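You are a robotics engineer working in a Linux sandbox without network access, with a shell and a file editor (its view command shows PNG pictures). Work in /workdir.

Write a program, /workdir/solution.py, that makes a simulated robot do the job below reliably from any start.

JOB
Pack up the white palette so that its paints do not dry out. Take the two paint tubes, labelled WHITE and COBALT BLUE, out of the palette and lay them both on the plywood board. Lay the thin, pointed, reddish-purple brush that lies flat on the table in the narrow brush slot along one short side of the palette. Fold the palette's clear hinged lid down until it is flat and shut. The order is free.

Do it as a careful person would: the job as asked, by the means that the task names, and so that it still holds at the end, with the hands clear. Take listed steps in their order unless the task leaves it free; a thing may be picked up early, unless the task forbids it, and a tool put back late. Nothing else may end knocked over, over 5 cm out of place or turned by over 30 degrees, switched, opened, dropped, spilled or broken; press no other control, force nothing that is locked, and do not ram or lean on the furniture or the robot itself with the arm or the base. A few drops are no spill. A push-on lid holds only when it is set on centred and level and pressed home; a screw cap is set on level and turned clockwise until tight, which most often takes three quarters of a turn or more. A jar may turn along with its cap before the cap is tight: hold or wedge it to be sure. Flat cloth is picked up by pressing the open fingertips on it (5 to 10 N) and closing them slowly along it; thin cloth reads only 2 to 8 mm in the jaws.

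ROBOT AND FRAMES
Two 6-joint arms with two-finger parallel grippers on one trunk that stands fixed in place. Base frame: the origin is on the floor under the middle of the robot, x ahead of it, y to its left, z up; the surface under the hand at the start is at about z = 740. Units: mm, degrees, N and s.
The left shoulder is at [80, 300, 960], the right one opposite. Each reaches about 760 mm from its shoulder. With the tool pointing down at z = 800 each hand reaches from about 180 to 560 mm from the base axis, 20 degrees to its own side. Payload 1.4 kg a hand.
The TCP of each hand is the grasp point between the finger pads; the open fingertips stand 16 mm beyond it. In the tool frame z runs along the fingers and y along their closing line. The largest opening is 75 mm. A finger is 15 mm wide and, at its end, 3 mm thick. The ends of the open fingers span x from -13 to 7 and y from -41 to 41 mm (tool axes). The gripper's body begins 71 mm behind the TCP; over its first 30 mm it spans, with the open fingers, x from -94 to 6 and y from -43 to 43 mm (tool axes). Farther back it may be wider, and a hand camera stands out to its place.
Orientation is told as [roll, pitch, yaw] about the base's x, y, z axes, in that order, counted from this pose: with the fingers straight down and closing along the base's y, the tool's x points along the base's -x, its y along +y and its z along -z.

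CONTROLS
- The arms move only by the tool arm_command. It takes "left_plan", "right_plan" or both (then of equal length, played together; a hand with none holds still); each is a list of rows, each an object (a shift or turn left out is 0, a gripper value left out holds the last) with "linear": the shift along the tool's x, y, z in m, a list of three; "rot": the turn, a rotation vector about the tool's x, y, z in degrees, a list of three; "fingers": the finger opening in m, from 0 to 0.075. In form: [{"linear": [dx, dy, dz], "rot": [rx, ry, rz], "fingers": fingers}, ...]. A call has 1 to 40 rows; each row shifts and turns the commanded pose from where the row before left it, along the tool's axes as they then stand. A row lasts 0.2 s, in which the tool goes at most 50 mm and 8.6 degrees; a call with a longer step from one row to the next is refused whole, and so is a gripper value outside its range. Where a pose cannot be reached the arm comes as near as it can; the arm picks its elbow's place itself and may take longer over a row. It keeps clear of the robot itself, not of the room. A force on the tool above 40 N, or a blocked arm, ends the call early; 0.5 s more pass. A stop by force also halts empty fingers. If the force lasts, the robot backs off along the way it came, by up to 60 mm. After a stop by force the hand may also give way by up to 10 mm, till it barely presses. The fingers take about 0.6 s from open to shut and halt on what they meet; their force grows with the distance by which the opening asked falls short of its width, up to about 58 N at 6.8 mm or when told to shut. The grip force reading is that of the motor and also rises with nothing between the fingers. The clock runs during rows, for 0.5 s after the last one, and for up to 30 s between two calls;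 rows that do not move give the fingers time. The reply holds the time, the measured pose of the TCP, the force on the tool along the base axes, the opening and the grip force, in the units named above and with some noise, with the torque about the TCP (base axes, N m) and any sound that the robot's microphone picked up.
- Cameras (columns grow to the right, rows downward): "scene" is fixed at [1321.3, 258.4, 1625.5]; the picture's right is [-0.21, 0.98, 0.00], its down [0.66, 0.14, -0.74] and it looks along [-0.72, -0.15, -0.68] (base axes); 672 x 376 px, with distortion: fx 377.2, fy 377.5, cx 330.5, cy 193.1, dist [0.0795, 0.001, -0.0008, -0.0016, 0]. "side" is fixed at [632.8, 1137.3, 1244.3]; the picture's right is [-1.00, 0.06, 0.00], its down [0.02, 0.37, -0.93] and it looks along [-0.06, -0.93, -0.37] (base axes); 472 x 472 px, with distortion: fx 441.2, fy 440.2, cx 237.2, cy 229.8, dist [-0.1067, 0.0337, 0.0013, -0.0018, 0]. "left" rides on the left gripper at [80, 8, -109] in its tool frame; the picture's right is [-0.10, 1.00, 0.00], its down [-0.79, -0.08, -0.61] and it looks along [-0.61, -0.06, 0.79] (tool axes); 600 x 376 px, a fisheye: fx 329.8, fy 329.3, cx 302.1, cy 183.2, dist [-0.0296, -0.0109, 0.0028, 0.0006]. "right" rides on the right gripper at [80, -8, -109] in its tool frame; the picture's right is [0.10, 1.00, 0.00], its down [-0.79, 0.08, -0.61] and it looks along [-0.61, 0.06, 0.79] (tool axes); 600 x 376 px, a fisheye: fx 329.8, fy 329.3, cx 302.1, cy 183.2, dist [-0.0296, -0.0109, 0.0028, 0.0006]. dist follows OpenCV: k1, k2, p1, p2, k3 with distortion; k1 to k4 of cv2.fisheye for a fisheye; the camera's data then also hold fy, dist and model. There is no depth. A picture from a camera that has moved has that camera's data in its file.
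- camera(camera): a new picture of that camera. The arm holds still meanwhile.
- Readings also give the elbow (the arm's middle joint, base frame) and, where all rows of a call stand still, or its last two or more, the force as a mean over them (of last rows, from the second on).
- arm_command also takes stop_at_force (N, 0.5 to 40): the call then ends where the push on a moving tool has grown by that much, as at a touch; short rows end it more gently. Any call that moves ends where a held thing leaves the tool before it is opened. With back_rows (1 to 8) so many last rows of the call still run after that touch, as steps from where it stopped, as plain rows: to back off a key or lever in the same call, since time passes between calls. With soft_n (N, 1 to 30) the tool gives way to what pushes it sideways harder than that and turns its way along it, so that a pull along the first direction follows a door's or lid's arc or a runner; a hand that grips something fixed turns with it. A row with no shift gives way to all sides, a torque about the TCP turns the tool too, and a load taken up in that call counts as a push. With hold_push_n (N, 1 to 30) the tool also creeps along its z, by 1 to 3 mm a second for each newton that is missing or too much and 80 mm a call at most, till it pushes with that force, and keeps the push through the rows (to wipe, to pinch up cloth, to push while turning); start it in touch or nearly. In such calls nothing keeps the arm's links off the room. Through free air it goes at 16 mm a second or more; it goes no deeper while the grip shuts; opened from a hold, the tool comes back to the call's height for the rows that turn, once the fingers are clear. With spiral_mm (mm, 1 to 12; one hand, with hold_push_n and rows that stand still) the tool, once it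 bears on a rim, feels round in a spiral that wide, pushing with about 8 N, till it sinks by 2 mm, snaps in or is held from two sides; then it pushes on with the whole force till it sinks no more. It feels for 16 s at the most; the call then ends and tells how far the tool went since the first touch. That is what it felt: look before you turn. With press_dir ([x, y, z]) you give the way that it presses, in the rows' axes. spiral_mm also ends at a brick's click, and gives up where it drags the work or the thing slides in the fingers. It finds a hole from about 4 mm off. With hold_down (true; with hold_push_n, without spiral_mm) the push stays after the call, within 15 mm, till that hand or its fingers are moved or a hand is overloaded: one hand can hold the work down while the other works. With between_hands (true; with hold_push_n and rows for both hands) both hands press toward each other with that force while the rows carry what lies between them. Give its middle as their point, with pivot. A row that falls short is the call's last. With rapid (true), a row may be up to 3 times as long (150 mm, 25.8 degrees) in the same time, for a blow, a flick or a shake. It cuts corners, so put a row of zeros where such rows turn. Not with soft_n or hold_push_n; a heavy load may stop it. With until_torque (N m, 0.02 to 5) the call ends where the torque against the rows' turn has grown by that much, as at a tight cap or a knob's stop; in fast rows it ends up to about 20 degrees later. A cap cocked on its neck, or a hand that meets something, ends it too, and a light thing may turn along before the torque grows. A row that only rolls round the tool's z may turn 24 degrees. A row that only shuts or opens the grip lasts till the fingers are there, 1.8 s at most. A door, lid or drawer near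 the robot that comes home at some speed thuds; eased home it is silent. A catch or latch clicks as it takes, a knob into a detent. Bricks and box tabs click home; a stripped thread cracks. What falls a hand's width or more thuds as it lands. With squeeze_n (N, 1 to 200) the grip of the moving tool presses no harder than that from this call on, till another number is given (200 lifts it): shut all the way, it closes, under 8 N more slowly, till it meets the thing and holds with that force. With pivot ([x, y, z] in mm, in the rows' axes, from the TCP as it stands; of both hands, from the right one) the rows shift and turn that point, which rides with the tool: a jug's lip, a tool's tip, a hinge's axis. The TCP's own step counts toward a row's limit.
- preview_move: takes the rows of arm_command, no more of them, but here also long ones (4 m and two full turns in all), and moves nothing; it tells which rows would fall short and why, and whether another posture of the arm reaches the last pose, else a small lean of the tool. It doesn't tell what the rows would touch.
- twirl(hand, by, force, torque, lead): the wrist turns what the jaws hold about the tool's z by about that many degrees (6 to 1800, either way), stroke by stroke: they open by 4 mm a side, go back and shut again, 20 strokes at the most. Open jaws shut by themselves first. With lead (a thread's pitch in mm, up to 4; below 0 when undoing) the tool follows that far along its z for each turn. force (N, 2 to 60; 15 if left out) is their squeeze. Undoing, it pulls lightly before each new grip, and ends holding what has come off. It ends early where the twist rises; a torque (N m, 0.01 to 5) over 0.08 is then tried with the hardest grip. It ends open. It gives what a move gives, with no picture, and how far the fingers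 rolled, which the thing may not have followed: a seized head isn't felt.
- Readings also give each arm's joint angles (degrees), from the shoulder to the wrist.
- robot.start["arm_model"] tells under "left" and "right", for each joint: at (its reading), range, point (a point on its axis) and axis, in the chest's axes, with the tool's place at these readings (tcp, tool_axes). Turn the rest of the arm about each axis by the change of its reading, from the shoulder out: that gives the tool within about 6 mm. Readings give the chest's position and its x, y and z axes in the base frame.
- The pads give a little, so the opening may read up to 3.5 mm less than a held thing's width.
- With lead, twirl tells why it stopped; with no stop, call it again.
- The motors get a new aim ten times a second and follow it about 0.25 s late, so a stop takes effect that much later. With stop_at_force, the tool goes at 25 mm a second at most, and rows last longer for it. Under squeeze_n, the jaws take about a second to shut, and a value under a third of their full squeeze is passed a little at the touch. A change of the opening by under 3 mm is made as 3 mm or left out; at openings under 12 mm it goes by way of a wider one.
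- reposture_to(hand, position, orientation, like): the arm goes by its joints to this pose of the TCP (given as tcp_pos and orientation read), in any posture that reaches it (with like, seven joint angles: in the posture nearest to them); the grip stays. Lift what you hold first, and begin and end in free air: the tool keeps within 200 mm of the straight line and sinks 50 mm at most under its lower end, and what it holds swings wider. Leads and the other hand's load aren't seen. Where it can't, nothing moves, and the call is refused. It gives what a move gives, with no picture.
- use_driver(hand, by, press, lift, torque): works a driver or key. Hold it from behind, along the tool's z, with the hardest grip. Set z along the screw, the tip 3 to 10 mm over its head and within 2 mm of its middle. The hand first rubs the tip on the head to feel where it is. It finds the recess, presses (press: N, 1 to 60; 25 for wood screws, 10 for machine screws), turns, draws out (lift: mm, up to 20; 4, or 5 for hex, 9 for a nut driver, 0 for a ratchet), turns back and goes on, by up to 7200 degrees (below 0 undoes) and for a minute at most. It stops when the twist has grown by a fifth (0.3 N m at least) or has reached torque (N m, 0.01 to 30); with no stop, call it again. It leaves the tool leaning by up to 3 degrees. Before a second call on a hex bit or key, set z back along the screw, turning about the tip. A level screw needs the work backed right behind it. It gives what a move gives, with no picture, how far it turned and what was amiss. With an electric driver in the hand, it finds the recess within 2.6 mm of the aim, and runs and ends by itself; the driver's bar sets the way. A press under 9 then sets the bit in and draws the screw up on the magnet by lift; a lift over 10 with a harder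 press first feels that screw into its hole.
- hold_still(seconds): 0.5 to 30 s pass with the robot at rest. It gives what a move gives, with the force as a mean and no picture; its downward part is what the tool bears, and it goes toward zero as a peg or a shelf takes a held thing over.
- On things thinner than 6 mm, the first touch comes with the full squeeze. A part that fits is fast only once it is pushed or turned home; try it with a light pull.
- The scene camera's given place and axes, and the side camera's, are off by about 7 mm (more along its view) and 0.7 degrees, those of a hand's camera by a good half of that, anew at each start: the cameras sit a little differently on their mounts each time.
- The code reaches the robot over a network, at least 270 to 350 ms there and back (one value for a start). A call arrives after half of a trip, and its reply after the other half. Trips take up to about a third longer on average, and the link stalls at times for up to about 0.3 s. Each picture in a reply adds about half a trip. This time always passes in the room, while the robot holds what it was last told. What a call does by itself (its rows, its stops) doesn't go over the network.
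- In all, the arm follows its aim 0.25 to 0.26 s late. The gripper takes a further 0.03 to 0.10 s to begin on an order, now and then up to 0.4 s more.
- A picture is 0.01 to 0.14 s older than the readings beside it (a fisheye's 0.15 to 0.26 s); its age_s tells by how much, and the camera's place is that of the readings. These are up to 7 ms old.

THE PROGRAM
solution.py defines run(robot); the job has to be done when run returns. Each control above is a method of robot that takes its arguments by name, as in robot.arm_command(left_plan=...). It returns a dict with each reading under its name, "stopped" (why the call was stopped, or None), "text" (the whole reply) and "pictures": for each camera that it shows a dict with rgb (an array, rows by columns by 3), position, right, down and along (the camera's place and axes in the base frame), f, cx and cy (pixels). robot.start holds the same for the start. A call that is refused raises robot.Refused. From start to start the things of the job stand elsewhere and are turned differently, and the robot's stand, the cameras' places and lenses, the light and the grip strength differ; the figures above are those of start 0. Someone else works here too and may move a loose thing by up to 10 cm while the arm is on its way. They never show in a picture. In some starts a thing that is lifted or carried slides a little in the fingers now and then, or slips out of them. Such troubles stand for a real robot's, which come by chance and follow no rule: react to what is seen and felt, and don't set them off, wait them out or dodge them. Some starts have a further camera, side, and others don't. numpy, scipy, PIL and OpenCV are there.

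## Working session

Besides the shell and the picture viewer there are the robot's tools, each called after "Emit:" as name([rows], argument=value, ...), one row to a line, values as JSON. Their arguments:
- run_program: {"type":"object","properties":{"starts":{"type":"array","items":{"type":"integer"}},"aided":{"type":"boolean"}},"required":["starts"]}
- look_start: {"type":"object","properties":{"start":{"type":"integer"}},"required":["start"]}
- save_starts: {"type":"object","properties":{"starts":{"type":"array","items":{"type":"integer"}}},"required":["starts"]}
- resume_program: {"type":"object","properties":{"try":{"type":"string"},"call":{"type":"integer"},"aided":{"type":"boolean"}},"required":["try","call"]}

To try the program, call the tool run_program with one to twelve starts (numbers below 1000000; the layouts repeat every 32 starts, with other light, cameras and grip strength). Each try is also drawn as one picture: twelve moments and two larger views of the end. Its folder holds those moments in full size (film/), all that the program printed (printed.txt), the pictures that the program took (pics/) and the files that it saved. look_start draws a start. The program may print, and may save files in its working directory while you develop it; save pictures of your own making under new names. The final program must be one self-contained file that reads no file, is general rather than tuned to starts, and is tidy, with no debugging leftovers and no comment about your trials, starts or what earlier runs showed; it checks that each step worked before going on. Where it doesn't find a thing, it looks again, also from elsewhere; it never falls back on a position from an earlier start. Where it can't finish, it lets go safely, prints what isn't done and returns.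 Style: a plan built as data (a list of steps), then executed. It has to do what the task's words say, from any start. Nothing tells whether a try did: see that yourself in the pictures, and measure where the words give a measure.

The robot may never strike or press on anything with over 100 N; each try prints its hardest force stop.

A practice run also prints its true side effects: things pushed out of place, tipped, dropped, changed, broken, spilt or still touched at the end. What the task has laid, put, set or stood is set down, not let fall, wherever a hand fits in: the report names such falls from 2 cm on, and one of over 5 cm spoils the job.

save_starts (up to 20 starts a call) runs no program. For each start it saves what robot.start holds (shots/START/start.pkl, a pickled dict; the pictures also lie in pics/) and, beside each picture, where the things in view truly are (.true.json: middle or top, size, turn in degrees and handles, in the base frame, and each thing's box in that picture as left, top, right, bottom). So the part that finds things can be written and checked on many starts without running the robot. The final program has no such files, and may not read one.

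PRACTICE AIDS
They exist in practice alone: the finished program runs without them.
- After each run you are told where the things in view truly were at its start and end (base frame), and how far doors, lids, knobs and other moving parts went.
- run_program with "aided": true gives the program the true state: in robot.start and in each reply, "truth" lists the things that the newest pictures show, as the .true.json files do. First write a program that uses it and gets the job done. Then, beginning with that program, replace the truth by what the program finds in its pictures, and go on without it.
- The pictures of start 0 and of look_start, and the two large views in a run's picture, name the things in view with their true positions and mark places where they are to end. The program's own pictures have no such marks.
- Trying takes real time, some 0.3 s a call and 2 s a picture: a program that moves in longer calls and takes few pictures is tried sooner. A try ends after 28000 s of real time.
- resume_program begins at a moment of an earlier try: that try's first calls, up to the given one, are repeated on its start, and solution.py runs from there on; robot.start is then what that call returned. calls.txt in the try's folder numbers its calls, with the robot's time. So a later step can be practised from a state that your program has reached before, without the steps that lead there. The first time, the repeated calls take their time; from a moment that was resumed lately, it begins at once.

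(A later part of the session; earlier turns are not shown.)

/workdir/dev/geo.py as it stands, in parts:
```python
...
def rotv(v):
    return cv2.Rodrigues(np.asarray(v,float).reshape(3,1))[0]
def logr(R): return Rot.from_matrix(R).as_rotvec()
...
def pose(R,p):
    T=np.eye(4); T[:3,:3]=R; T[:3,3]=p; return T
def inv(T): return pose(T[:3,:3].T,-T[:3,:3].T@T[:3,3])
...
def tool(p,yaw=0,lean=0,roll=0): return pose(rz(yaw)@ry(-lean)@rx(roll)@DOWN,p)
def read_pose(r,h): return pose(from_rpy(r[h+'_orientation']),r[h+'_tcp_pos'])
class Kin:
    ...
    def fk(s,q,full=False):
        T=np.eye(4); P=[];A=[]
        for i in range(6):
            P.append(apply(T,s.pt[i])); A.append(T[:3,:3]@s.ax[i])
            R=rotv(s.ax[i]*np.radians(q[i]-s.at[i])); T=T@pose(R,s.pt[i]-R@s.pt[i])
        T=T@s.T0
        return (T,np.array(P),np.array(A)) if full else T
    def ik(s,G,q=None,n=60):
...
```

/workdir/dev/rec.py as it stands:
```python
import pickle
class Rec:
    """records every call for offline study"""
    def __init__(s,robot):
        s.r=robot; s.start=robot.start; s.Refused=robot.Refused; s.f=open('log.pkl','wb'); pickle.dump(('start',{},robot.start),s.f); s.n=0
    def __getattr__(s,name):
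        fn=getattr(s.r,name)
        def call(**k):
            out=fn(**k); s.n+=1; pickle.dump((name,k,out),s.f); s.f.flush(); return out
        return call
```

View /workdir/dev/sc.png

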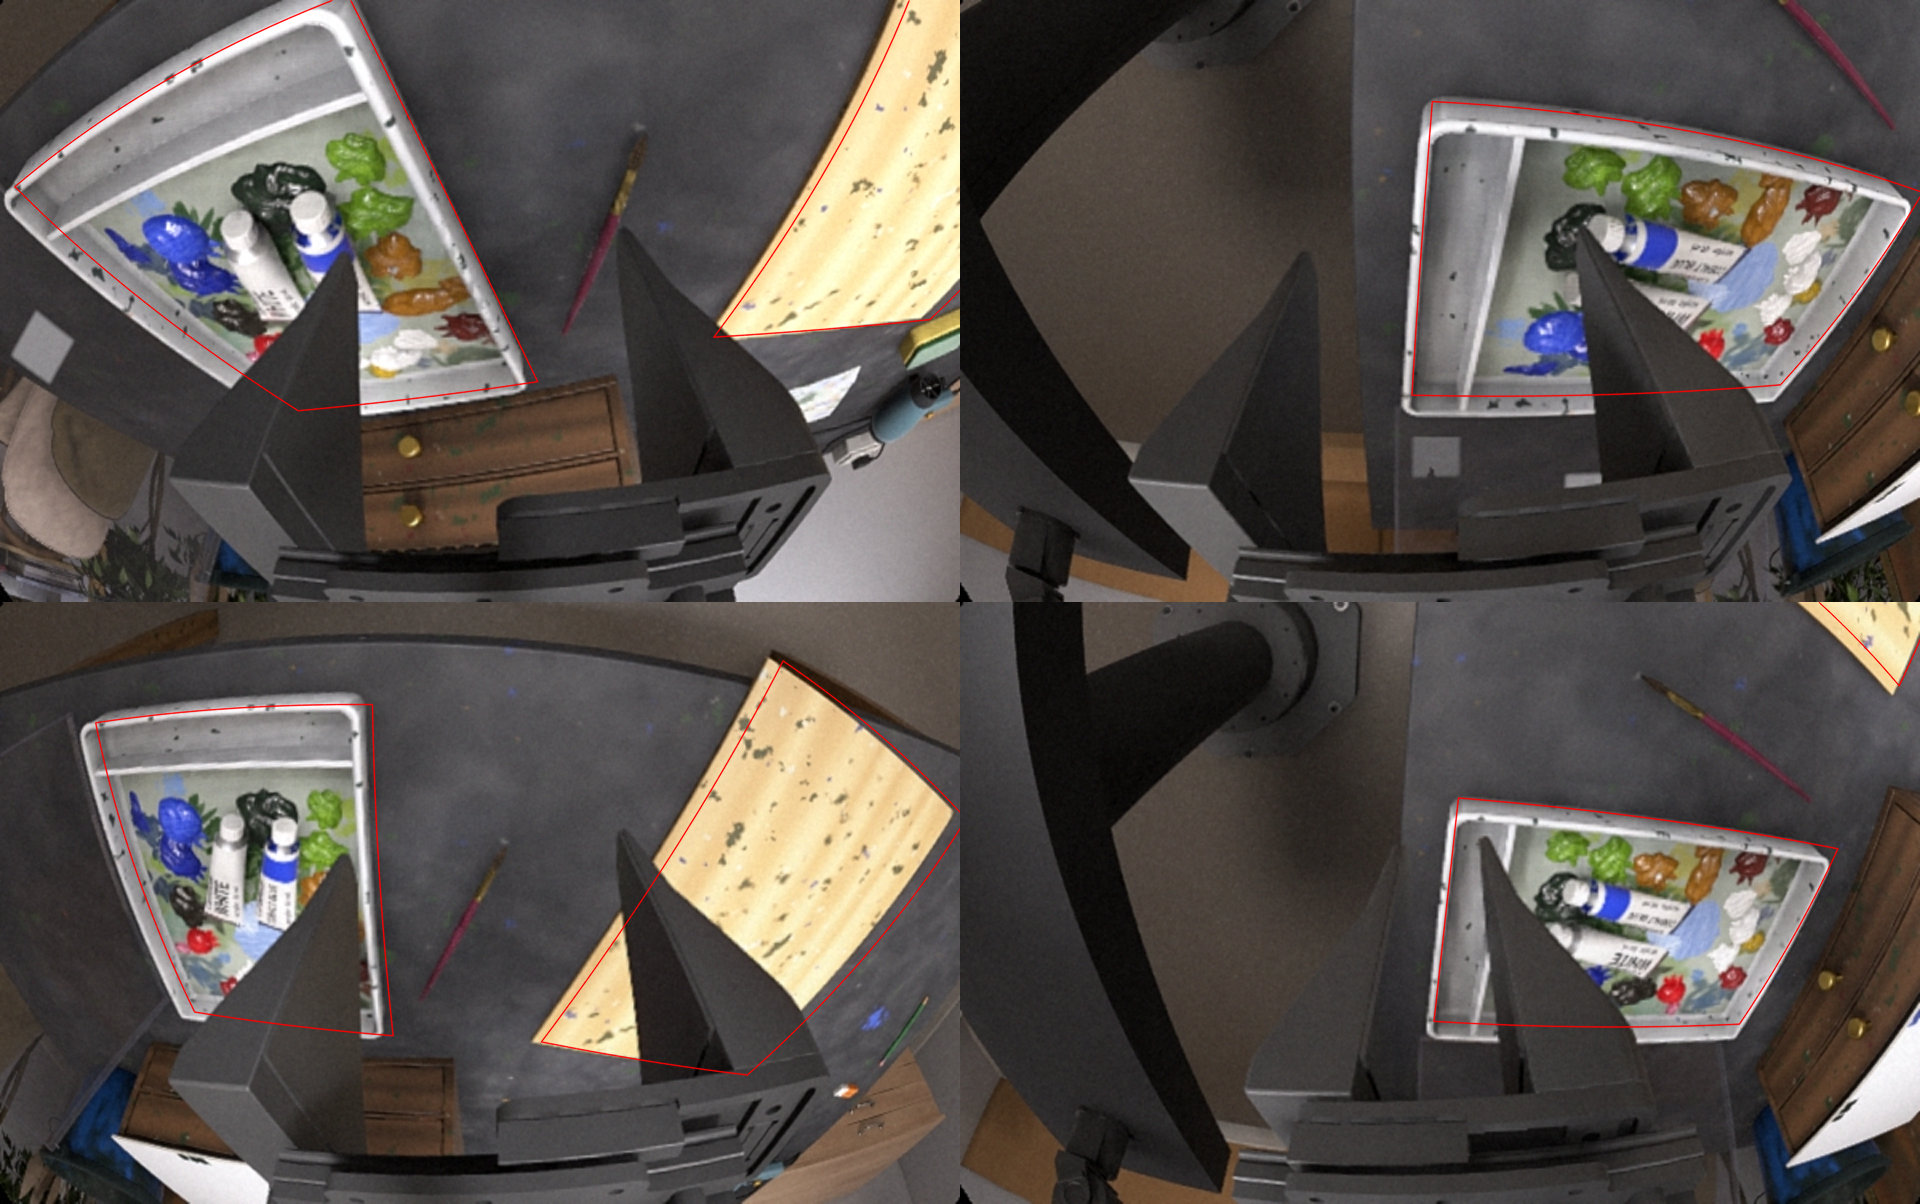

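```bash
cd /workdir/dev; cat > mv1.py <<'E'
class Arm1:
    def __init__(s,robot,h):
        s.r=robot;s.h=h;s.K=Kin(robot.start,h) if 'arm_model' in robot.start else None;s.cmd=read_pose(robot.start,h);s.last=robot.start;s.q=np.array(robot.start[h+'_joint angles'])[s.K.k]
    def play(s,Ts,fingers=None,wait=0,**k):
        rows=[];T=s.cmd
        for G in Ts:
            D=inv(T)@G; rows.append({'linear':(D[:3,3]/1000).tolist(),'rot':np.degrees(logr(D[:3,:3])).tolist()});T=G
        rows+=[{'linear':[0,0,0]} for _ in range(wait)]
        if fingers is not None: rows[0]['fingers']=fingers/1000
        for i in range(0,len(rows),40):
            s.last=s.r.arm_command(**{s.h+'_plan':rows[i:i+40]},**k)
        s.cmd=T; M=read_pose(s.last,s.h); s.q=s.K.ik(T,s.q)[0]
        print(s.h[0],s.last['time'],T[:3,3].round(),'e',(M[:3,3]-T[:3,3]).round(1),'dq',(np.array(s.last[s.h+'_joint angles'])[s.K.k]-s.q).round(1),'F',s.last[s.h+'_force'],s.last[s.h+'_finger_gap'],s.last['stopped'] or '',[(a,b) for a,b in s.last.items() if 'reach' in a or 'sound' in a] or '')
        return s.last
    def joint(s,G,step=35,**k):
        q,e=s.K.ik(G,s.q)
        if e>.5 or q[2]<10 or abs(q[3])>86: print('skip',G[:3,3],q.round(),e); return None
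        for n in range(1,80):
            Ts=[s.K.fk(s.q+(q-s.q)*i/n) for i in range(n+1)]
            D=[inv(a)@b for a,b in zip(Ts,Ts[1:])]
            if max(np.linalg.norm(d[:3,3]) for d in D)<step and max(np.linalg.norm(logr(d[:3,:3])) for d in D)<.13: break
        return s.play(Ts[1:],**k)
    def line(s,G,step=10,**k):
        T=s.cmd;w=logr(T[:3,:3].T@G[:3,:3]); d=G[:3,3]-T[:3,3]
        n=max(1,int(np.ceil(max(np.linalg.norm(d)/step,np.degrees(np.linalg.norm(w))/6))))
        return s.play([pose(T[:3,:3]@rotv(w*i/n),T[:3,3]+d*i/n) for i in range(1,n+1)],**k)
E
cat > e2.py <<'E'
def run(robot):
    np.set_printoptions(suppress=True)
    robot=Rec(robot)
    L=Arm1(robot,'left');R=Arm1(robot,'right')
    T={t['name']:t for t in robot.start['truth']}; c=np.array(T['palette']['centre'])*[1,1,0]; b=np.array(T['plywood drawing board']['centre'])*[1,1,0]
    def shot(A,G,**k):
        if A.joint(G,wait=1,**k): robot.camera(camera=A.h)
    for f in (75,40,20,0): shot(L,tool(b+[-70,0,820],0,10),fingers=f)
    for p,y,l,ro,f in [([-130,150,930],-10,10,0,75),([-100,30,900],-20,22,0,75),([-70,20,860],-20,28,0,75),([-50,20,820],-20,32,-8,45),([-40,30,800],-20,32,-8,45),([-50,20,820],-20,32,-8,75),([-135,50,880],-60,20,0,75),([-135,20,850],-90,20,0,9),([-135,0,810],-90,20,0,9),([-135,20,850],-90,30,0,9),([-100,180,850],0,10,0,75),([-100,180,820],-40,10,0,75),([-130,160,850],20,0,0,75),([-130,150,930],-10,10,0,75)]:
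        shot(L,tool(c+p,y,l,ro),fingers=f)
    L.joint(tool([350,250,930],0,0))
    R.line(pose(R.cmd[:3,:3],R.cmd[:3,3]+[-140,0,10]),step=30)
    shot(R,tool([230,-250,1000],0,10))
    for p,y,l in [([-200,-20,960],0,15),([-100,0,900],-10,10),([-60,0,850],-20,10),([-40,0,800],-20,10),([-140,0,900],30,10),([-200,-20,960],0,15)]:
        shot(R,tool(c+p,y,l))
E
cat geo.py rec.py mv1.py e2.py > ../solution.py
```

```text
(no output)
```

Emit:
run_program(starts=[1,2,7,8,18,29], aided=true)

```text
start 1: the program ran to its end; ended at 69 s after 52 calls; force stops 0; side effects: none; picture: runs/004_start1/film.png
truly, at the start (base frame, mm): round brush middle [406.0, 188.0, 744.0], turned 176.0 degrees; palette brush slot top [363.0, -31.0, 745.0], turned 90.0 degrees; paint tube middle [488.0, -44.0, 753.0], turned -110.0 degrees; plywood drawing board middle [495.0, 392.0, 743.0], turned 91.0 degrees; paint tube middle [491.0, 1.0, 754.0], turned -107.0 degrees; palette lid middle [499.0, -212.0, 853.0], turned to 109.0 degrees (shut 0.0, open 109.0); tube cap middle [438.0, 17.0, 762.0], turned -107.0 degrees; tube cap middle [436.0, -25.0, 761.0], turned -110.0 degrees; palette middle [499.0, -31.0, 756.0], turned 90.0 degrees
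truly, at the end (base frame, mm): round brush middle [406.0, 188.0, 744.0], turned 176.0 degrees; palette brush slot top [363.0, -31.0, 745.0], turned 90.0 degrees; paint tube middle [488.0, -44.0, 753.0], turned -110.0 degrees; plywood drawing board middle [495.0, 392.0, 743.0], turned 91.0 degrees; paint tube middle [491.0, 1.0, 754.0], turned -107.0 degrees; palette lid middle [499.0, -212.0, 853.0], turned to 109.0 degrees (shut 0.0, open 109.0); tube cap middle [436.0, -25.0, 761.0], turned -110.0 degrees; tube cap middle [438.0, 17.0, 762.0], turned -107.0 degrees; palette middle [499.0, -31.0, 756.0], turned 90.0 degrees
truly, parts that move: palette lid turns from 0 (shut) to 109 (open) degrees: 109 at the start, 109 to 109 on the way, 109 at the end; upper paint drawer slides from 0 (shut) to 155 (open) mm: 0 at the start, 0 to 0 on the way, 0 at the end; lower paint drawer slides from 0 (shut) to 155 (open) mm: 0 at the start, 0 to 0 on the way, 0 at the end
1 [425. 392. 820.] e [0.5 1.  4. ] dq [ 0.  -0.6 -0.   0.1  0.3  0.1] F [-0.4, -0.4, 1.9] 0.0  
l 11.5 [369. 119. 930.] e [-1.1  0.1 -6.6] dq [-0.2  0.5  0.8 -0.8 -0.4 -0.3] F [1.5, 1.2, -0.5] 74.8  
l 14.0 [399.  -1. 900.] e [-2.4  1.7 -0.6] dq [-0.1 -0.4  0.7 -0.1 -0.2 -0.1] F [-1.6, 3.0, 0.0] 74.8  
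l 16.0 [429. -11. 860.] e [-1.8 -3.8  5.7] dq [ 0.2 -0.6 -0.3  0.3 -0.7  0.3] F [-1.3, -0.5, 3.0] 74.8  
l 18.1 [449. -11. 820.] e [ 1.4 -2.8  6.3] dq [ 0.2 -0.5 -0.4  0.2  0.4  0.3] F [-0.7, -0.2, 2.2] 44.8  
l 20.1 [459.  -1. 800.] e [ 1.  -2.4  6.9] dq [ 0.2 -0.7 -0.4  0.5  0.3  0.3] F [-0.3, -0.9, 1.5] 44.8  
l 22.7 [449. -11. 820.] e [ -3.9   3.5 -13.5] dq [-0.2  1.4  0.3 -0.1 -0.4 -0.1] F [0.6, 0.0, -2.6] 74.8  
l 25.6 [364.  19. 880.] e [ 1.5  0.7 -4.6] dq [-0.1  0.8 -0.2 -0.2  0.3  0.1] F [2.6, -1.1, -1.7] 74.8  
l 28.3 [364. -11. 850.] e [0.2 1.6 2.7] dq [-0.1 -0.6  0.4 -0.1  0.3  0.2] F [-2.3, 2.9, 0.3] 8.4  
l 30.4 [364. -31. 810.] e [-2.9  1.3  2.7] dq [ 0.1 -0.8  0.6  0.2 -0.2 -0.1] F [-3.2, 3.1, 0.9] 8.4  
l 32.5 [364. -11. 850.] e [-0.8 -0.8 -3.3] dq [ 0.3  0.8 -0.7  0.5  0.5  0.3] F [3.0, -2.4, -0.9] 8.4  
l 36.8 [399. 149. 850.] e [-1.8 -2.  -4.3] dq [ 0.2  0.7 -0.  -0.1 -0.5 -0.4] F [1.9, -1.7, -0.7] 75.1  
l 39.9 [399. 149. 820.] e [2.5 1.3 5. ] dq [-0.1 -0.8 -0.1  0.   0.4  0.3] F [-0.2, 1.2, 1.0] 75.1  
l 43.4 [369. 129. 850.] e [-2.2 -0.7 -0.8] dq [ 0.2 -0.   0.2  0.  -0.2 -0.3] F [-2.0, 1.0, -1.0] 75.1  
l 46.0 [369. 119. 930.] e [-1.9 -0.1 -5.7] dq [-0.1  0.7  0.4 -0.2 -0.3  0.4] F [0.3, 0.8, -2.4] 75.1  
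l 48.5 [350. 250. 930.] e [ 3.2 -0.5 -2.7] dq [ 0.3  0.9 -0.6 -0.3  0.5  0.2] F [4.8, -1.7, 0.8] 75.1  
r 50.4 [ 239. -408.  895.] e [ 1.4  1.1 -0.4] dq [ 0.4  0.4 -0.2 -0.   0.   0.5] F [5.5, -1.5, 1.3] 75.1  
r 52.8 [ 230. -250. 1000.] e [-1.4  0.7 -2.9] dq [ 0.1 -0.   0.7 -0.4 -0.3 -0.4] F [-0.2, -1.3, -2.5] 75.1  
r 56.1 [299. -51. 960.] e [-4.  -3.1  1.2] dq [-0.1 -0.9  0.7  0.3 -0.4 -0.3] F [-1.1, -3.3, -1.0] 75.1  
r 58.7 [399. -31. 900.] e [-1.9  0.7  3.3] dq [ 0.4 -0.6  0.2  0.1  0.3 -0. ] F [-7.7, -5.9, -2.3] 75.1  
r 60.7 [439. -31. 850.] e [-1.7  0.   3.6] dq [ 0.1 -0.8  0.5 -0.1 -0.1 -0.5] F [-9.1, -6.1, -1.1] 75.1  
r 62.7 [459. -31. 800.] e [0.2 2.3 4.7] dq [ 0.2 -0.5 -0.3  0.3 -0.   0.2] F [-6.1, -3.9, 0.0] 75.1  
r 65.9 [359. -31. 900.] e [ 1.8  1.7 -4. ] dq [ 0.   1.  -0.7  0.   0.4  0.7] F [4.8, 3.3, -0.8] 75.1  
r 68.6 [299. -51. 960.] e [ 3.   2.7 -1.8] dq [-0.2  1.1 -1.  -0.1 -0.4 -0.5] F [2.3, 2.3, 2.4] 75.1

start 2: the program ran to its end; ended at 70 s after 52 calls; force stops 0; side effects: none; picture: runs/004_start2/film.png
truly, at the start (base frame, mm): round brush middle [457.0, 140.0, 744.0], turned -144.0 degrees; palette brush slot top [313.0, -31.0, 745.0], turned 90.0 degrees; paint tube middle [438.0, -44.0, 753.0], turned -110.0 degrees; plywood drawing board middle [435.0, 491.0, 743.0], turned -98.0 degrees; paint tube middle [441.0, 1.0, 754.0], turned -107.0 degrees; palette lid middle [449.0, -212.0, 853.0], turned to 109.0 degrees (shut 0.0, open 109.0); tube cap middle [388.0, 17.0, 762.0], turned -107.0 degrees; tube cap middle [386.0, -25.0, 761.0], turned -110.0 degrees; palette middle [449.0, -31.0, 756.0], turned 90.0 degrees
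truly, at the end (base frame, mm): round brush middle [457.0, 140.0, 744.0], turned -144.0 degrees; palette brush slot top [313.0, -31.0, 745.0], turned 90.0 degrees; paint tube middle [438.0, -44.0, 753.0], turned -110.0 degrees; plywood drawing board middle [435.0, 491.0, 743.0], turned -98.0 degrees; paint tube middle [441.0, 1.0, 754.0], turned -107.0 degrees; palette lid middle [449.0, -212.0, 853.0], turned to 109.0 degrees (shut 0.0, open 109.0); tube cap middle [386.0, -25.0, 761.0], turned -110.0 degrees; tube cap middle [388.0, 17.0, 762.0], turned -107.0 degrees; palette middle [449.0, -31.0, 756.0], turned 90.0 degrees
truly, parts that move: palette lid turns from 0 (shut) to 109 (open) degrees: 109 at the start, 109 to 109 on the way, 109 at the end; upper paint drawer slides from 0 (shut) to 155 (open) mm: 0 at the start, 0 to 0 on the way, 0 at the end; lower paint drawer slides from 0 (shut) to 155 (open) mm: 0 at the start, 0 to 0 on the way, 0 at the end
[365. 491. 820.] e [4.1 0.1 4.8] dq [ 0.5 -0.3 -0.7  0.5  0.4  0.5] F [-0.6, 0.1, 0.9] 0.0  
l 13.2 [319. 119. 930.] e [-0.3  1.1 -4.7] dq [-0.3  0.7  0.4 -0.4 -0.4 -0.4] F [-0.6, 1.2, -1.7] 75.0  
l 15.8 [349.  -1. 900.] e [-3.6  4.   3.9] dq [-0.1 -1.   0.4  0.9 -0.2 -0.2] F [-1.8, 3.4, -0.6] 75.0  
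l 17.9 [379. -11. 860.] e [-1.4 -3.8  8.5] dq [ 0.3 -0.6 -1.1  1.2 -0.4  0.1] F [-0.3, -0.9, 0.9] 75.0  
l 19.9 [399. -11. 820.] e [ 2.6 -4.5  5.6] dq [ 0.3 -0.1 -1.2  0.7  0.4  0.3] F [1.9, -2.4, 0.6] 45.0  
l 21.8 [409.  -1. 800.] e [ 0.2 -2.1  4.9] dq [ 0.3 -0.5 -0.3  0.5  0.5  0.3] F [-0.3, -1.8, 2.1] 45.0  
l 23.8 [399. -11. 820.] e [-2.7  4.8 -8.7] dq [-0.3  0.7  0.8 -0.5 -0.3 -0.1] F [-0.1, 0.0, -2.2] 75.0  
l 26.6 [314.  19. 880.] e [ 0.5  5.  -6.1] dq [-0.6  0.5  0.8 -0.4  0.1  0.1] F [-0.4, 0.5, -2.4] 75.0  
l 29.2 [314. -11. 850.] e [-0.2  2.4  2.3] dq [-0.1 -0.7  0.6 -0.2  0.4  0.7] F [-1.1, 1.6, 0.7] 10.0  
l 31.5 [314. -31. 810.] e [-1.1  3.2  0.9] dq [-0.1 -0.6  0.8 -0.1 -0.   0. ] F [-3.1, 3.3, 2.0] 10.0  
l 33.6 [314. -11. 850.] e [-1.8  0.6 -2.8] dq [0.3 0.4 0.1 0.1 0.3 0.1] F [1.1, -2.9, -0.3] 10.0  
l 38.0 [349. 149. 850.] e [ 0.6 -0.9 -3.3] dq [ 0.1  0.8 -0.3 -0.2 -0.2 -0.5] F [1.3, -0.9, -0.8] 75.0  
l 41.0 [349. 149. 820.] e [3.5 1.1 4.2] dq [-0.3 -0.4 -0.4  0.3  0.4  0.2] F [-0.1, 0.5, 1.9] 75.0  
l 44.5 [319. 129. 850.] e [-1.3 -0.4 -1.9] dq [ 0.2  0.5 -0.1  0.2 -0.1 -0. ] F [-0.7, 0.6, -1.1] 75.0  
l 47.2 [319. 119. 930.] e [ 0.7  1.2 -3.6] dq [-0.4  0.8 -0.1  0.1 -0.3  0.1] F [-2.3, 2.5, -2.7] 75.0  
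l 49.5 [350. 250. 930.] e [-1.2 -0.8  0.5] dq [ 0.4 -0.3  0.3 -0.1  0.3  0.6] F [-2.7, -0.5, -1.4] 75.0  
r 51.4 [ 239. -407.  894.] e [ 3.3 -0.3  0.4] dq [ 0.4  0.8 -0.8  0.2  0.1  0.5] F [4.7, -0.6, 1.0] 75.0  
r 53.8 [ 230. -250. 1000.] e [-1.3 -1.6 -4.9] dq [-0.7 -0.4  1.3 -0.9 -0.5 -0.9] F [1.2, -1.7, -1.5] 75.0  
r 56.9 [249. -51. 960.] e [-4.7 -2.8 -2.3] dq [ 0.3 -0.7  1.3 -0.1 -0.2 -0. ] F [-2.7, -3.0, -1.5] 75.0  
r 59.4 [349. -31. 900.] e [-3.  -2.3  0.9] dq [ 0.3 -0.8  1.  -0.1  0.6  0.4] F [-3.3, -3.8, -1.3] 75.0  
r 61.6 [389. -31. 850.] e [-5.  -1.4  4.6] dq [ 0.3 -1.4  1.3 -0.   0.1 -0.2] F [-6.8, -6.3, -0.4] 75.0  
r 63.7 [409. -31. 800.] e [-2.5  0.6  5.6] dq [ 0.3 -0.8  0.1  0.9  0.2  0.3] F [-4.2, -2.0, 0.8] 75.0  
r 66.8 [309. -31. 900.] e [ 2.9 -1.6 -2.1] dq [-0.5  0.6 -0.3  0.   0.1 -0.1] F [2.9, 3.4, 0.5] 75.0  
r 69.5 [249. -51. 960.] e [ 3.4  0.2 -1.5] dq [-0.7  0.4 -0.1 -0.5 -0.5 -1.1] F [1.2, 2.3, 0.7] 75.0

start 7: the program ran to its end; ended at 66 s after 52 calls; force stops 0; side effects: none; picture: runs/004_start7/film.png
truly, at the start (base frame, mm): round brush middle [624.0, 101.0, 744.0], turned 3.0 degrees; palette brush slot top [413.0, -81.0, 745.0], turned 90.0 degrees; paint tube middle [538.0, -94.0, 753.0], turned -110.0 degrees; plywood drawing board middle [594.0, 403.0, 743.0], turned 22.0 degrees; paint tube middle [541.0, -49.0, 754.0], turned -107.0 degrees; palette lid middle [549.0, -262.0, 853.0], turned to 109.0 degrees (shut 0.0, open 109.0); tube cap middle [488.0, -33.0, 762.0], turned -107.0 degrees; tube cap middle [486.0, -75.0, 761.0], turned -110.0 degrees; palette middle [549.0, -81.0, 756.0], turned 90.0 degrees
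truly, at the end (base frame, mm): round brush middle [624.0, 101.0, 744.0], turned 3.0 degrees; palette brush slot top [413.0, -81.0, 745.0], turned 90.0 degrees; paint tube middle [538.0, -94.0, 753.0], turned -110.0 degrees; plywood drawing board middle [594.0, 403.0, 743.0], turned 22.0 degrees; paint tube middle [541.0, -49.0, 754.0], turned -107.0 degrees; palette lid middle [549.0, -262.0, 853.0], turned to 109.0 degrees (shut 0.0, open 109.0); tube cap middle [486.0, -75.0, 761.0], turned -110.0 degrees; tube cap middle [488.0, -33.0, 762.0], turned -107.0 degrees; palette middle [549.0, -81.0, 756.0], turned 90.0 degrees
truly, parts that move: palette lid turns from 0 (shut) to 109 (open) degrees: 109 at the start, 109 to 109 on the way, 109 at the end; upper paint drawer slides from 0 (shut) to 155 (open) mm: 0 at the start, 0 to 0 on the way, 0 at the end; lower paint drawer slides from 0 (shut) to 155 (open) mm: 0 at the start, 0 to 0 on the way, 0 at the end
  
l 8.1 [524. 403. 820.] e [1.6 0.4 3.5] dq [ 0.  -0.3 -0.  -0.2  0.2  0.2] F [1.6, -0.3, 0.2] 0.0  
l 12.2 [419.  69. 930.] e [ 1.  -1.6 -4.8] dq [ 0.1  0.7 -0.  -0.4 -0.2 -0.1] F [3.7, -2.7, -0.5] 74.6  
l 14.5 [449. -51. 900.] e [-2.7  0.1  2.3] dq [ 0.1 -0.6  0.6  0.1 -0.3  0.3] F [-5.2, 4.6, -1.4] 74.6  
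l 16.5 [479. -61. 860.] e [-1.3 -2.1  8.9] dq [ 0.1 -1.1  0.2  0.2 -0.4  0.4] F [0.0, -0.2, 1.6] 74.6  
l 18.5 [499. -61. 820.] e [ 1.6 -1.5  9.2] dq [ 0.2 -0.7 -0.7  0.8  0.6  0.4] F [-3.6, 3.1, 1.7] 44.5  
l 20.2 [509. -51. 800.] e [ 1.4 -2.3  9.4] dq [ 0.3 -0.6 -0.8  1.   0.7  0.4] F [-0.3, 0.5, 1.2] 44.5  
l 22.0 [499. -61. 820.] e [ -2.5   2.8 -12.7] dq [-0.1  1.2  0.2 -0.1 -0.3 -0.2] F [3.2, -2.6, -2.5] 74.6  
l 24.7 [414. -31. 880.] e [ 1.2  0.2 -6.4] dq [-0.   0.9 -0.2 -0.3  0.2  0.4] F [1.5, 0.1, -1.6] 74.6  
l 27.3 [414. -61. 850.] e [1.1 1.7 4.3] dq [-0.2 -1.2  1.3 -1.   0.3  0.3] F [-2.6, 1.5, 0.2] 9.8  
l 29.2 [414. -81. 810.] e [1.1 0.6 5.1] dq [-0.1 -1.   0.7 -0.4 -0.1 -0.2] F [-5.1, 5.2, 0.5] 9.8  
l 31.2 [414. -61. 850.] e [ 0.9  0.9 -5.6] dq [ 0.1  0.8 -0.2 -0.1  0.5  0.2] F [3.9, -3.0, 0.3] 9.8  
l 35.4 [449.  99. 850.] e [-1.2 -2.6 -6.2] dq [ 0.3  1.  -0.3 -0.1 -0.2  0.2] F [3.5, -1.2, -0.7] 74.9  
l 38.2 [449.  99. 820.] e [2.1 0.8 5.3] dq [-0.1 -0.7 -0.   0.   0.2  0.3] F [-3.1, 1.3, 1.5] 74.9  
l 41.5 [419.  79. 850.] e [-1.4 -1.1  1.8] dq [ 0.2 -0.6  0.8 -0.4 -0.3 -0.1] F [-3.9, 2.8, 0.5] 74.9  
l 44.1 [419.  69. 930.] e [-1.3 -0.2 -6.1] dq [-0.   0.7  0.2 -0.1 -0.3  0.6] F [0.0, 0.6, -2.3] 74.9  
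l 46.7 [350. 250. 930.] e [ 1.7 -0.6 -2. ] dq [ 0.2  0.6 -0.2 -0.2  0.4  0.5] F [5.0, -1.5, 1.6] 74.9  
r 48.6 [ 240. -407.  894.] e [ 2.7  1.4 -0.4] dq [ 0.6  0.7 -0.5  0.1  0.   0.6] F [4.9, 0.3, 1.1] 75.0  
r 50.8 [ 230. -250. 1000.] e [-0.2  1.  -2.1] dq [-0.2  0.5  0.3 -0.1 -0.5 -0. ] F [-0.4, -1.7, -3.4] 75.0  
r 53.8 [ 349. -101.  960.] e [-1.4 -0.6  1.8] dq [-0.1 -0.4  0.2  0.1 -0.4 -0.2] F [-3.4, -3.5, -1.6] 75.0  
r 56.1 [449. -81. 900.] e [1.1 0.7 2.9] dq [ 0.2 -0.7  0.5 -0.7  0.3 -0.4] F [-5.2, -2.3, -2.1] 75.0  
r 58.1 [489. -81. 850.] e [-0.3  2.   4.1] dq [ 0.1 -0.5  0.   0.  -0.4 -0.5] F [1.6, 1.7, 0.7] 75.0  
r 60.1 [509. -81. 800.] e [0.2 3.  5. ] dq [ 0.2 -0.5 -0.1  0.1 -0.2  0.1] F [-6.6, -2.7, -0.1] 75.0  
r 63.1 [409. -81. 900.] e [ 0.4 -3.2 -5.5] dq [-0.3  0.5  0.5 -0.4  0.2  0.2] F [7.1, 5.0, 0.7] 75.0  
r 65.7 [ 349. -101.  960.] e [ 0.8  1.1 -3.1] dq [-0.1  0.5  0.1 -0.4 -0.4  0. ] F [3.4, 0.5, -0.3] 75.0

start 8: the program ran to its end; ended at 66 s after 52 calls; force stops 0; side effects: none; picture: runs/004_start8/film.png
truly, at the start (base frame, mm): round brush middle [488.0, 150.0, 744.0], turned -175.0 degrees; palette brush slot top [413.0, -81.0, 745.0], turned 90.0 degrees; paint tube middle [538.0, -94.0, 753.0], turned -110.0 degrees; plywood drawing board middle [580.0, 330.0, 743.0], turned -90.0 degrees; paint tube middle [541.0, -49.0, 754.0], turned -107.0 degrees; palette lid middle [549.0, -262.0, 853.0], turned to 109.0 degrees (shut 0.0, open 109.0); tube cap middle [488.0, -33.0, 762.0], turned -107.0 degrees; tube cap middle [486.0, -75.0, 761.0], turned -110.0 degrees; palette middle [549.0, -81.0, 756.0], turned 90.0 degrees
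truly, at the end (base frame, mm): round brush middle [488.0, 150.0, 744.0], turned -175.0 degrees; palette brush slot top [413.0, -81.0, 745.0], turned 90.0 degrees; paint tube middle [538.0, -94.0, 753.0], turned -110.0 degrees; plywood drawing board middle [580.0, 330.0, 743.0], turned -90.0 degrees; paint tube middle [541.0, -49.0, 754.0], turned -107.0 degrees; palette lid middle [549.0, -262.0, 853.0], turned to 109.0 degrees (shut 0.0, open 109.0); tube cap middle [486.0, -75.0, 761.0], turned -110.0 degrees; tube cap middle [488.0, -33.0, 762.0], turned -107.0 degrees; palette middle [549.0, -81.0, 756.0], turned 90.0 degrees
truly, parts that move: palette lid turns from 0 (shut) to 109 (open) degrees: 109 at the start, 109 to 109 on the way, 109 at the end; upper paint drawer slides from 0 (shut) to 155 (open) mm: 0 at the start, 0 to 0 on the way, 0 at the end; lower paint drawer slides from 0 (shut) to 155 (open) mm: 0 at the start, 0 to 0 on the way, 0 at the end
 820.] e [ 1.4 -0.3  5.3] dq [ 0.1 -0.6 -0.2  0.4  0.1  0. ] F [1.0, -0.1, 1.3] 0.0  
l 11.1 [419.  69. 930.] e [-2.6  0.3 -7.6] dq [-0.1  0.5  0.9 -0.5 -0.3  0.1] F [-4.3, 2.2, -3.2] 75.0  
l 13.5 [449. -51. 900.] e [-2.5 -1.7  6.1] dq [ 0.2 -0.6 -0.1  0.5 -0.3  0.2] F [2.6, -2.7, 2.0] 75.0  
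l 15.5 [479. -61. 860.] e [-2.5 -3.9  7.7] dq [ 0.3 -0.9  0.1  0.1 -0.4  0.4] F [-0.1, -0.8, 0.9] 75.0  
l 17.5 [499. -61. 820.] e [-0.3 -0.1  3.4] dq [ 0.1 -0.3 -0.1  0.4  0.3  0.4] F [2.1, -1.7, 0.6] 45.0  
l 19.3 [509. -51. 800.] e [ 1.5 -1.9 10. ] dq [ 0.1 -1.  -0.1  0.2  0.5  0.4] F [-0.1, -0.5, 2.1] 45.0  
l 21.1 [499. -61. 820.] e [ -1.8   3.2 -11.5] dq [-0.2  1.1  0.3 -0.2 -0.3 -0.1] F [3.4, -1.7, -1.9] 75.0  
l 23.9 [414. -31. 880.] e [ 1.8  0.8 -5.3] dq [-0.2  0.7 -0.  -0.5  0.3  0.4] F [2.9, -1.9, -0.2] 75.0  
l 26.5 [414. -61. 850.] e [1.5 1.3 3.8] dq [-0.2 -0.9  0.7 -0.5  0.2  0.1] F [-7.4, 6.8, -2.0] 8.8  
l 28.4 [414. -81. 810.] e [-2.   2.4  4.5] dq [-0.1 -1.1  1.1  0.1 -0.1 -0.2] F [-3.9, 4.7, 0.0] 8.8  
l 30.4 [414. -61. 850.] e [ 0.   0.4 -4. ] dq [ 0.1  0.7 -0.5  0.3  0.5  0.1] F [4.9, -3.7, 1.5] 8.8  
l 34.6 [449.  99. 850.] e [-0.8 -1.8 -5.5] dq [ 0.1  0.8 -0.2 -0.2 -0.3 -0.2] F [2.5, -2.4, -1.2] 74.8  
l 37.5 [449.  99. 820.] e [2.4 1.1 6.6] dq [-0.1 -0.7 -0.4  0.4  0.4  0.5] F [-2.1, 1.4, 1.5] 74.8  
l 40.8 [419.  79. 850.] e [-1.  -1.2  1.8] dq [ 0.1 -0.6  0.5 -0.4 -0.3 -0.1] F [-4.2, 2.2, 0.7] 74.8  
l 43.4 [419.  69. 930.] e [-0.9  0.5 -6.7] dq [-0.3  0.7  0.4 -0.2 -0.4  0.4] F [3.7, -2.0, -0.2] 74.8  
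l 46.0 [350. 250. 930.] e [ 0.6  0.8 -2.3] dq [-0.   0.6 -0.2  0.   0.3  0.2] F [5.0, -0.8, 0.0] 74.8  
r 47.9 [ 239. -409.  894.] e [ 0.  -0.9 -0.3] dq [ 0.   0.7 -0.5  0.3  0.2 -0.1] F [3.2, 1.0, 0.1] 75.0  
r 50.2 [ 230. -250. 1000.] e [-0.9 -0.8 -2.3] dq [-0.4  0.2  0.4 -0.1 -0.3 -0.4] F [-1.3, -2.9, -3.4] 75.0  
r 53.2 [ 349. -101.  960.] e [-2.8 -2.3  1.1] dq [-0.2 -0.7  0.6  0.2 -0.4 -0.3] F [-3.5, -2.0, -1.7] 75.0  
r 55.5 [449. -81. 900.] e [-0.5  0.2  2.5] dq [ 0.3 -0.7  0.7 -0.6  0.4 -0.4] F [-8.4, -4.6, -2.5] 75.0  
r 57.5 [489. -81. 850.] e [-1.5  0.8  4. ] dq [ 0.1 -0.9  0.7 -0.3 -0.2 -0.4] F [-5.3, -2.9, -1.3] 75.0  
r 59.5 [509. -81. 800.] e [-1.5  2.1  5.2] dq [ 0.3 -0.9  0.6 -0.  -0.1  0.2] F [-10.7, -4.9, -0.1] 75.0  
r 62.5 [409. -81. 900.] e [ 1.3 -3.  -3.2] dq [-0.4  1.1 -1.   0.9  0.1  0.2] F [4.7, 3.0, 1.2] 75.0  
r 65.4 [ 349. -101.  960.] e [ 1.8  1.3 -1.9] dq [-0.1  0.8 -0.6 -0.  -0.3 -0.2] F [3.4, 1.3, 1.0] 75.0

start 18: the program ran to its end; ended at 67 s after 52 calls; force stops 0; side effects: none; picture: runs/004_start18/film.png
truly, at the start (base frame, mm): round brush middle [605.0, 74.0, 744.0], turned 41.0 degrees; palette brush slot top [415.0, -81.0, 747.0], turned 90.0 degrees; paint tube middle [529.0, -98.0, 755.0], turned -109.0 degrees; plywood drawing board middle [554.0, 456.0, 743.0], turned 159.0 degrees; paint tube middle [536.0, -52.0, 756.0], turned -117.0 degrees; palette lid middle [550.0, -264.0, 851.0], turned to 109.0 degrees (shut 0.0, open 109.0); tube cap middle [487.0, -27.0, 765.0], turned -117.0 degrees; tube cap middle [477.0, -80.0, 763.0], turned -109.0 degrees; palette middle [550.0, -81.0, 758.0], turned 90.0 degrees
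truly, at the end (base frame, mm): round brush middle [605.0, 74.0, 744.0], turned 41.0 degrees; palette brush slot top [415.0, -81.0, 747.0], turned 90.0 degrees; paint tube middle [529.0, -98.0, 755.0], turned -109.0 degrees; plywood drawing board middle [554.0, 456.0, 743.0], turned 159.0 degrees; paint tube middle [536.0, -52.0, 756.0], turned -117.0 degrees; palette lid middle [550.0, -264.0, 851.0], turned to 109.0 degrees (shut 0.0, open 109.0); tube cap middle [477.0, -80.0, 763.0], turned -109.0 degrees; tube cap middle [487.0, -27.0, 765.0], turned -117.0 degrees; palette middle [550.0, -81.0, 758.0], turned 90.0 degrees
truly, parts that move: palette lid turns from 0 (shut) to 109 (open) degrees: 109 at the start, 109 to 109 on the way, 109 at the end; upper paint drawer slides from 0 (shut) to 155 (open) mm: 0 at the start, 0 to 0 on the way, 0 at the end; lower paint drawer slides from 0 (shut) to 155 (open) mm: 0 at the start, 0 to 0 on the way, 0 at the end
820.] e [-1.8  0.   3.6] dq [-0.  -0.7  0.4  0.2  0.1  0.2] F [-3.9, -2.4, 0.6] 0.0  
l 12.1 [420.  69. 930.] e [-2.  -0.2 -9.1] dq [-0.1  1.1  0.2 -0.1 -0.5 -0.2] F [-0.8, 0.3, -2.8] 75.0  
l 14.5 [450. -51. 900.] e [-0.6 -0.3  4.5] dq [-0.1 -0.4 -0.2  0.3 -0.5  0.3] F [-1.3, 1.3, -0.4] 75.0  
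l 16.5 [480. -61. 860.] e [-1.  -3.4  6.4] dq [ 0.2 -0.3 -0.9  0.7 -0.3  0.4] F [4.7, -5.2, 1.9] 75.0  
l 18.4 [500. -61. 820.] e [-0.5 -0.5 -0.4] dq [ 0.2  0.4 -0.6  0.6  0.6  0.5] F [1.5, -2.1, 0.0] 45.1  
l 20.2 [510. -51. 800.] e [ 2.3 -3.6 10.3] dq [ 0.3 -0.7 -0.7  0.4  0.6  0.5] F [-4.6, 2.6, 2.5] 45.1  
l 22.0 [500. -61. 820.] e [ -2.3   4.1 -11.9] dq [-0.2  1.2  0.1  0.2 -0.1 -0.3] F [3.2, -2.3, -1.4] 75.0  
l 24.8 [415. -31. 880.] e [ 3.2 -0.  -4.7] dq [-0.2  0.9 -0.4 -0.4  0.3  0. ] F [2.9, -2.6, -0.2] 75.0  
l 27.4 [415. -61. 850.] e [2.  1.7 3. ] dq [-0.2 -0.7  0.4 -0.3  0.5  0.6] F [-8.0, 7.2, -1.8] 9.8  
l 29.4 [415. -81. 810.] e [-0.7  2.8  3.3] dq [-0.1 -0.6  0.4  0.4  0.1  0.1] F [-5.1, 5.1, 0.1] 9.8  
l 31.4 [415. -61. 850.] e [-1.1  0.9 -4.5] dq [ 0.2  0.2  0.4 -0.4  0.7  0.3] F [0.7, -0.5, 0.6] 9.8  
l 35.8 [450.  99. 850.] e [-1.  -2.4 -6. ] dq [ 0.2  1.1 -0.4 -0.  -0.4 -0.3] F [-2.0, -0.3, -0.7] 75.0  
l 38.5 [450.  99. 820.] e [3.1 0.5 6.2] dq [-0.2 -0.4 -0.8  0.6  0.3  0.4] F [4.0, -1.8, 0.8] 75.0  
l 41.8 [420.  79. 850.] e [-0.7 -1.3  1.1] dq [ 0.1 -0.3  0.3 -0.3 -0.2  0. ] F [-2.5, 1.6, -0.2] 75.0  
l 44.4 [420.  69. 930.] e [-1.2  0.8 -9.4] dq [-0.2  0.9  0.7 -0.5 -0.3  0.3] F [-4.4, 3.2, -3.3] 75.0  
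l 46.9 [350. 250. 930.] e [ 2.5 -0.8 -1.7] dq [ 0.2  0.9 -0.7  0.1  0.2  0.4] F [4.3, -1.0, 0.9] 75.0  
r 48.7 [ 238. -409.  894.] e [ 2.3 -0.1  0.1] dq [ 0.3  0.6 -0.5  0.   0.2  0.4] F [5.2, -2.1, 0.4] 75.0  
r 51.1 [ 230. -250. 1000.] e [-0.4 -0.2 -2.3] dq [-0.3  0.6  0.2 -0.  -0.4 -0.3] F [0.6, -2.4, -1.5] 75.0  
r 54.1 [ 350. -101.  960.] e [-3.7 -2.   0.3] dq [-0.  -0.5  0.7  0.3 -0.  -0.2] F [-3.6, -3.5, -1.1] 75.0  
r 56.4 [450. -81. 900.] e [-1.2 -0.2  2.9] dq [ 0.1 -1.   1.  -0.7  0.1 -0.3] F [-5.5, -3.2, -0.6] 75.0  
r 58.3 [490. -81. 850.] e [-1.4  0.7  3.6] dq [ 0.1 -0.7  0.4 -0.1 -0.3 -0.4] F [-11.0, -5.9, -1.5] 75.0  
r 60.3 [510. -81. 800.] e [-2.5  0.6  3.1] dq [ 0.2 -0.7  0.6  0.2 -0.1  0.1] F [-6.3, -2.0, 0.6] 75.0  
r 63.3 [410. -81. 900.] e [ 0.5 -1.8 -4.9] dq [-0.3  0.7  0.2 -0.2  0.2  0.2] F [4.9, 3.4, 0.8] 75.0  
r 65.9 [ 350. -101.  960.] e [ 2.2 -0.2 -2.3] dq [-0.3  0.9 -0.5  0.  -0.3 -0.5] F [3.5, 3.3, 0.9] 75.0

start 29: the program ran to its end; ended at 63 s after 52 calls; force stops 0; side effects: none; picture: runs/004_start29/film.png
truly, at the start (base frame, mm): round brush middle [433.0, 43.0, 744.0], turned -172.0 degrees; palette brush slot top [421.0, -86.0, 745.0], turned 94.0 degrees; paint tube middle [546.0, -91.0, 753.0], turned -107.0 degrees; plywood drawing board middle [623.0, 361.0, 743.0], turned 178.0 degrees; paint tube middle [546.0, -46.0, 754.0], turned -103.0 degrees; palette lid middle [568.0, -257.0, 853.0], turned to 109.0 degrees (shut 0.0, open 109.0); tube cap middle [493.0, -76.0, 761.0], turned -107.0 degrees; tube cap middle [493.0, -33.0, 762.0], turned -103.0 degrees; palette middle [557.0, -77.0, 756.0], turned 94.0 degrees
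truly, at the end (base frame, mm): round brush middle [433.0, 43.0, 744.0], turned -172.0 degrees; palette brush slot top [421.0, -86.0, 745.0], turned 94.0 degrees; paint tube middle [546.0, -91.0, 753.0], turned -107.0 degrees; plywood drawing board middle [623.0, 361.0, 743.0], turned 178.0 degrees; paint tube middle [546.0, -46.0, 754.0], turned -103.0 degrees; palette lid middle [568.0, -257.0, 853.0], turned to 109.0 degrees (shut 0.0, open 109.0); tube cap middle [493.0, -76.0, 761.0], turned -107.0 degrees; tube cap middle [493.0, -33.0, 762.0], turned -103.0 degrees; palette middle [557.0, -77.0, 756.0], turned 94.0 degrees
truly, parts that move: palette lid turns from 0 (shut) to 109 (open) degrees: 109 at the start, 109 to 109 on the way, 109 at the end; upper paint drawer slides from 0 (shut) to 155 (open) mm: 0 at the start, 0 to 0 on the way, 0 at the end; lower paint drawer slides from 0 (shut) to 155 (open) mm: 0 at the start, 0 to 0 on the way, 0 at the end
l 7.6 [553. 361. 820.] e [1.7 0.3 4. ] dq [-0.1 -0.2 -0.5  0.3 -0.   0.2] F [0.2, -0.7, 1.6] 0.0  
l 11.3 [427.  73. 930.] e [ 0.4 -1.  -3.5] dq [-0.1  0.5  0.  -0.4 -0.4 -0.5] F [6.0, -3.2, 1.4] 74.6  
l 13.5 [457. -47. 900.] e [-0.9 -0.1  4.4] dq [-0.  -0.  -0.8  0.9 -0.3  0. ] F [-3.2, 2.3, -0.4] 74.6  
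l 15.3 [487. -57. 860.] e [-1.9 -4.4  8.7] dq [ 0.4 -0.  -1.9  1.7 -0.2  0.6] F [-4.7, 3.6, -0.5] 74.6  
l 17.2 [507. -57. 820.] e [ 1.5 -2.9  3.8] dq [ 0.1  0.  -0.9  0.4  0.3  0.1] F [2.6, -2.4, 0.8] 44.6  
l 18.9 [517. -47. 800.] e [ 1.5 -3.6 10.8] dq [ 0.3 -0.8 -0.6  0.5  0.5  0.2] F [-0.7, 0.2, 2.1] 44.6  
l 20.5 [507. -57. 820.] e [ -3.    4.6 -12.9] dq [-0.3  1.2  0.   0.5 -0.2 -0.1] F [-1.5, 2.4, -2.5] 74.6  
l 23.1 [422. -27. 880.] e [ 3.   0.1 -5.7] dq [-0.2  0.9 -0.2 -0.5  0.2  0.2] F [5.3, -3.5, -1.1] 74.6  
l 25.6 [422. -57. 850.] e [1.5 1.6 4.2] dq [-0.1 -0.7  0.4 -0.1  0.4  0.4] F [-5.9, 4.8, -1.3] 9.2  
l 27.4 [422. -77. 810.] e [-0.4  2.3  4.1] dq [-0.2 -0.7  0.5  0.3  0.  -0.2] F [-3.7, 3.3, 1.3] 9.2  
l 29.2 [422. -57. 850.] e [-0.4 -0.5 -3.7] dq [ 0.2  0.6 -0.3  0.2  0.5  0.4] F [4.5, -3.8, 1.0] 9.2  
l 33.3 [457. 103. 850.] e [ 0.1 -3.  -5.2] dq [ 0.3  1.  -0.4 -0.2 -0.2 -0.4] F [4.3, -2.3, -0.4] 74.9  
l 35.9 [457. 103. 820.] e [2.1 1.8 4.4] dq [-0.2 -0.3 -0.4  0.5  0.3  0.4] F [-2.6, 0.8, 0.7] 74.9  
l 39.2 [427.  83. 850.] e [-1.1 -0.5  1.2] dq [ 0.1 -0.4  0.6 -0.3 -0.2 -0.3] F [-2.8, 1.6, -0.2] 74.9  
l 41.6 [427.  73. 930.] e [ 0.3  0.2 -7.1] dq [-0.3  1.3 -0.4  0.1 -0.4  0.2] F [-1.0, 1.5, -1.7] 74.9  
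l 44.1 [350. 250. 930.] e [ 2.1 -1.5 -0.5] dq [ 0.3  0.8 -0.8  0.3  0.3  0.5] F [6.9, -2.3, 0.4] 74.9  
r 45.9 [ 239. -409.  892.] e [-2.   0.3 -1.2] dq [-0.   0.5 -0.   0.3  0.2 -0. ] F [4.1, -1.1, 0.2] 74.9  
r 48.1 [ 230. -250. 1000.] e [ 0.2  1.2 -2.8] dq [ 0.1  0.4  0.4 -0.4 -0.4  0.4] F [1.0, 0.2, -1.7] 74.9  
r 50.9 [357. -97. 960.] e [-3.2 -2.8  0.9] dq [-0.2 -0.9  0.9  0.1 -0.4 -0.4] F [-1.8, -1.6, -0.3] 74.9  
r 53.2 [457. -77. 900.] e [-1.5 -1.9 -1.2] dq [ 0.  -0.2  0.6 -0.2  0.2 -0.6] F [-8.6, -3.9, -2.9] 74.9  
r 55.1 [497. -77. 850.] e [-1.4  0.9  2.4] dq [ 0.2 -0.1 -0.5  0.6 -0.2 -0.4] F [1.9, 1.3, -0.1] 74.9  
r 57.0 [517. -77. 800.] e [2.2 2.  7.4] dq [ 0.1 -0.5 -0.6  0.3 -0.   0.1] F [-8.0, -3.6, 0.7] 74.9  
r 59.8 [417. -77. 900.] e [ 3.9 -0.8  3.3] dq [-0.3  0.3 -1.2  0.5  0.3  0. ] F [7.2, 3.7, 2.3] 74.9  
r 62.3 [357. -97. 960.] e [ 0.1 -0.3 -1.6] dq [-0.2  0.8 -0.7  0.7 -0.3 -0.2] F [1.8, 0.2, -0.1] 74.9
```

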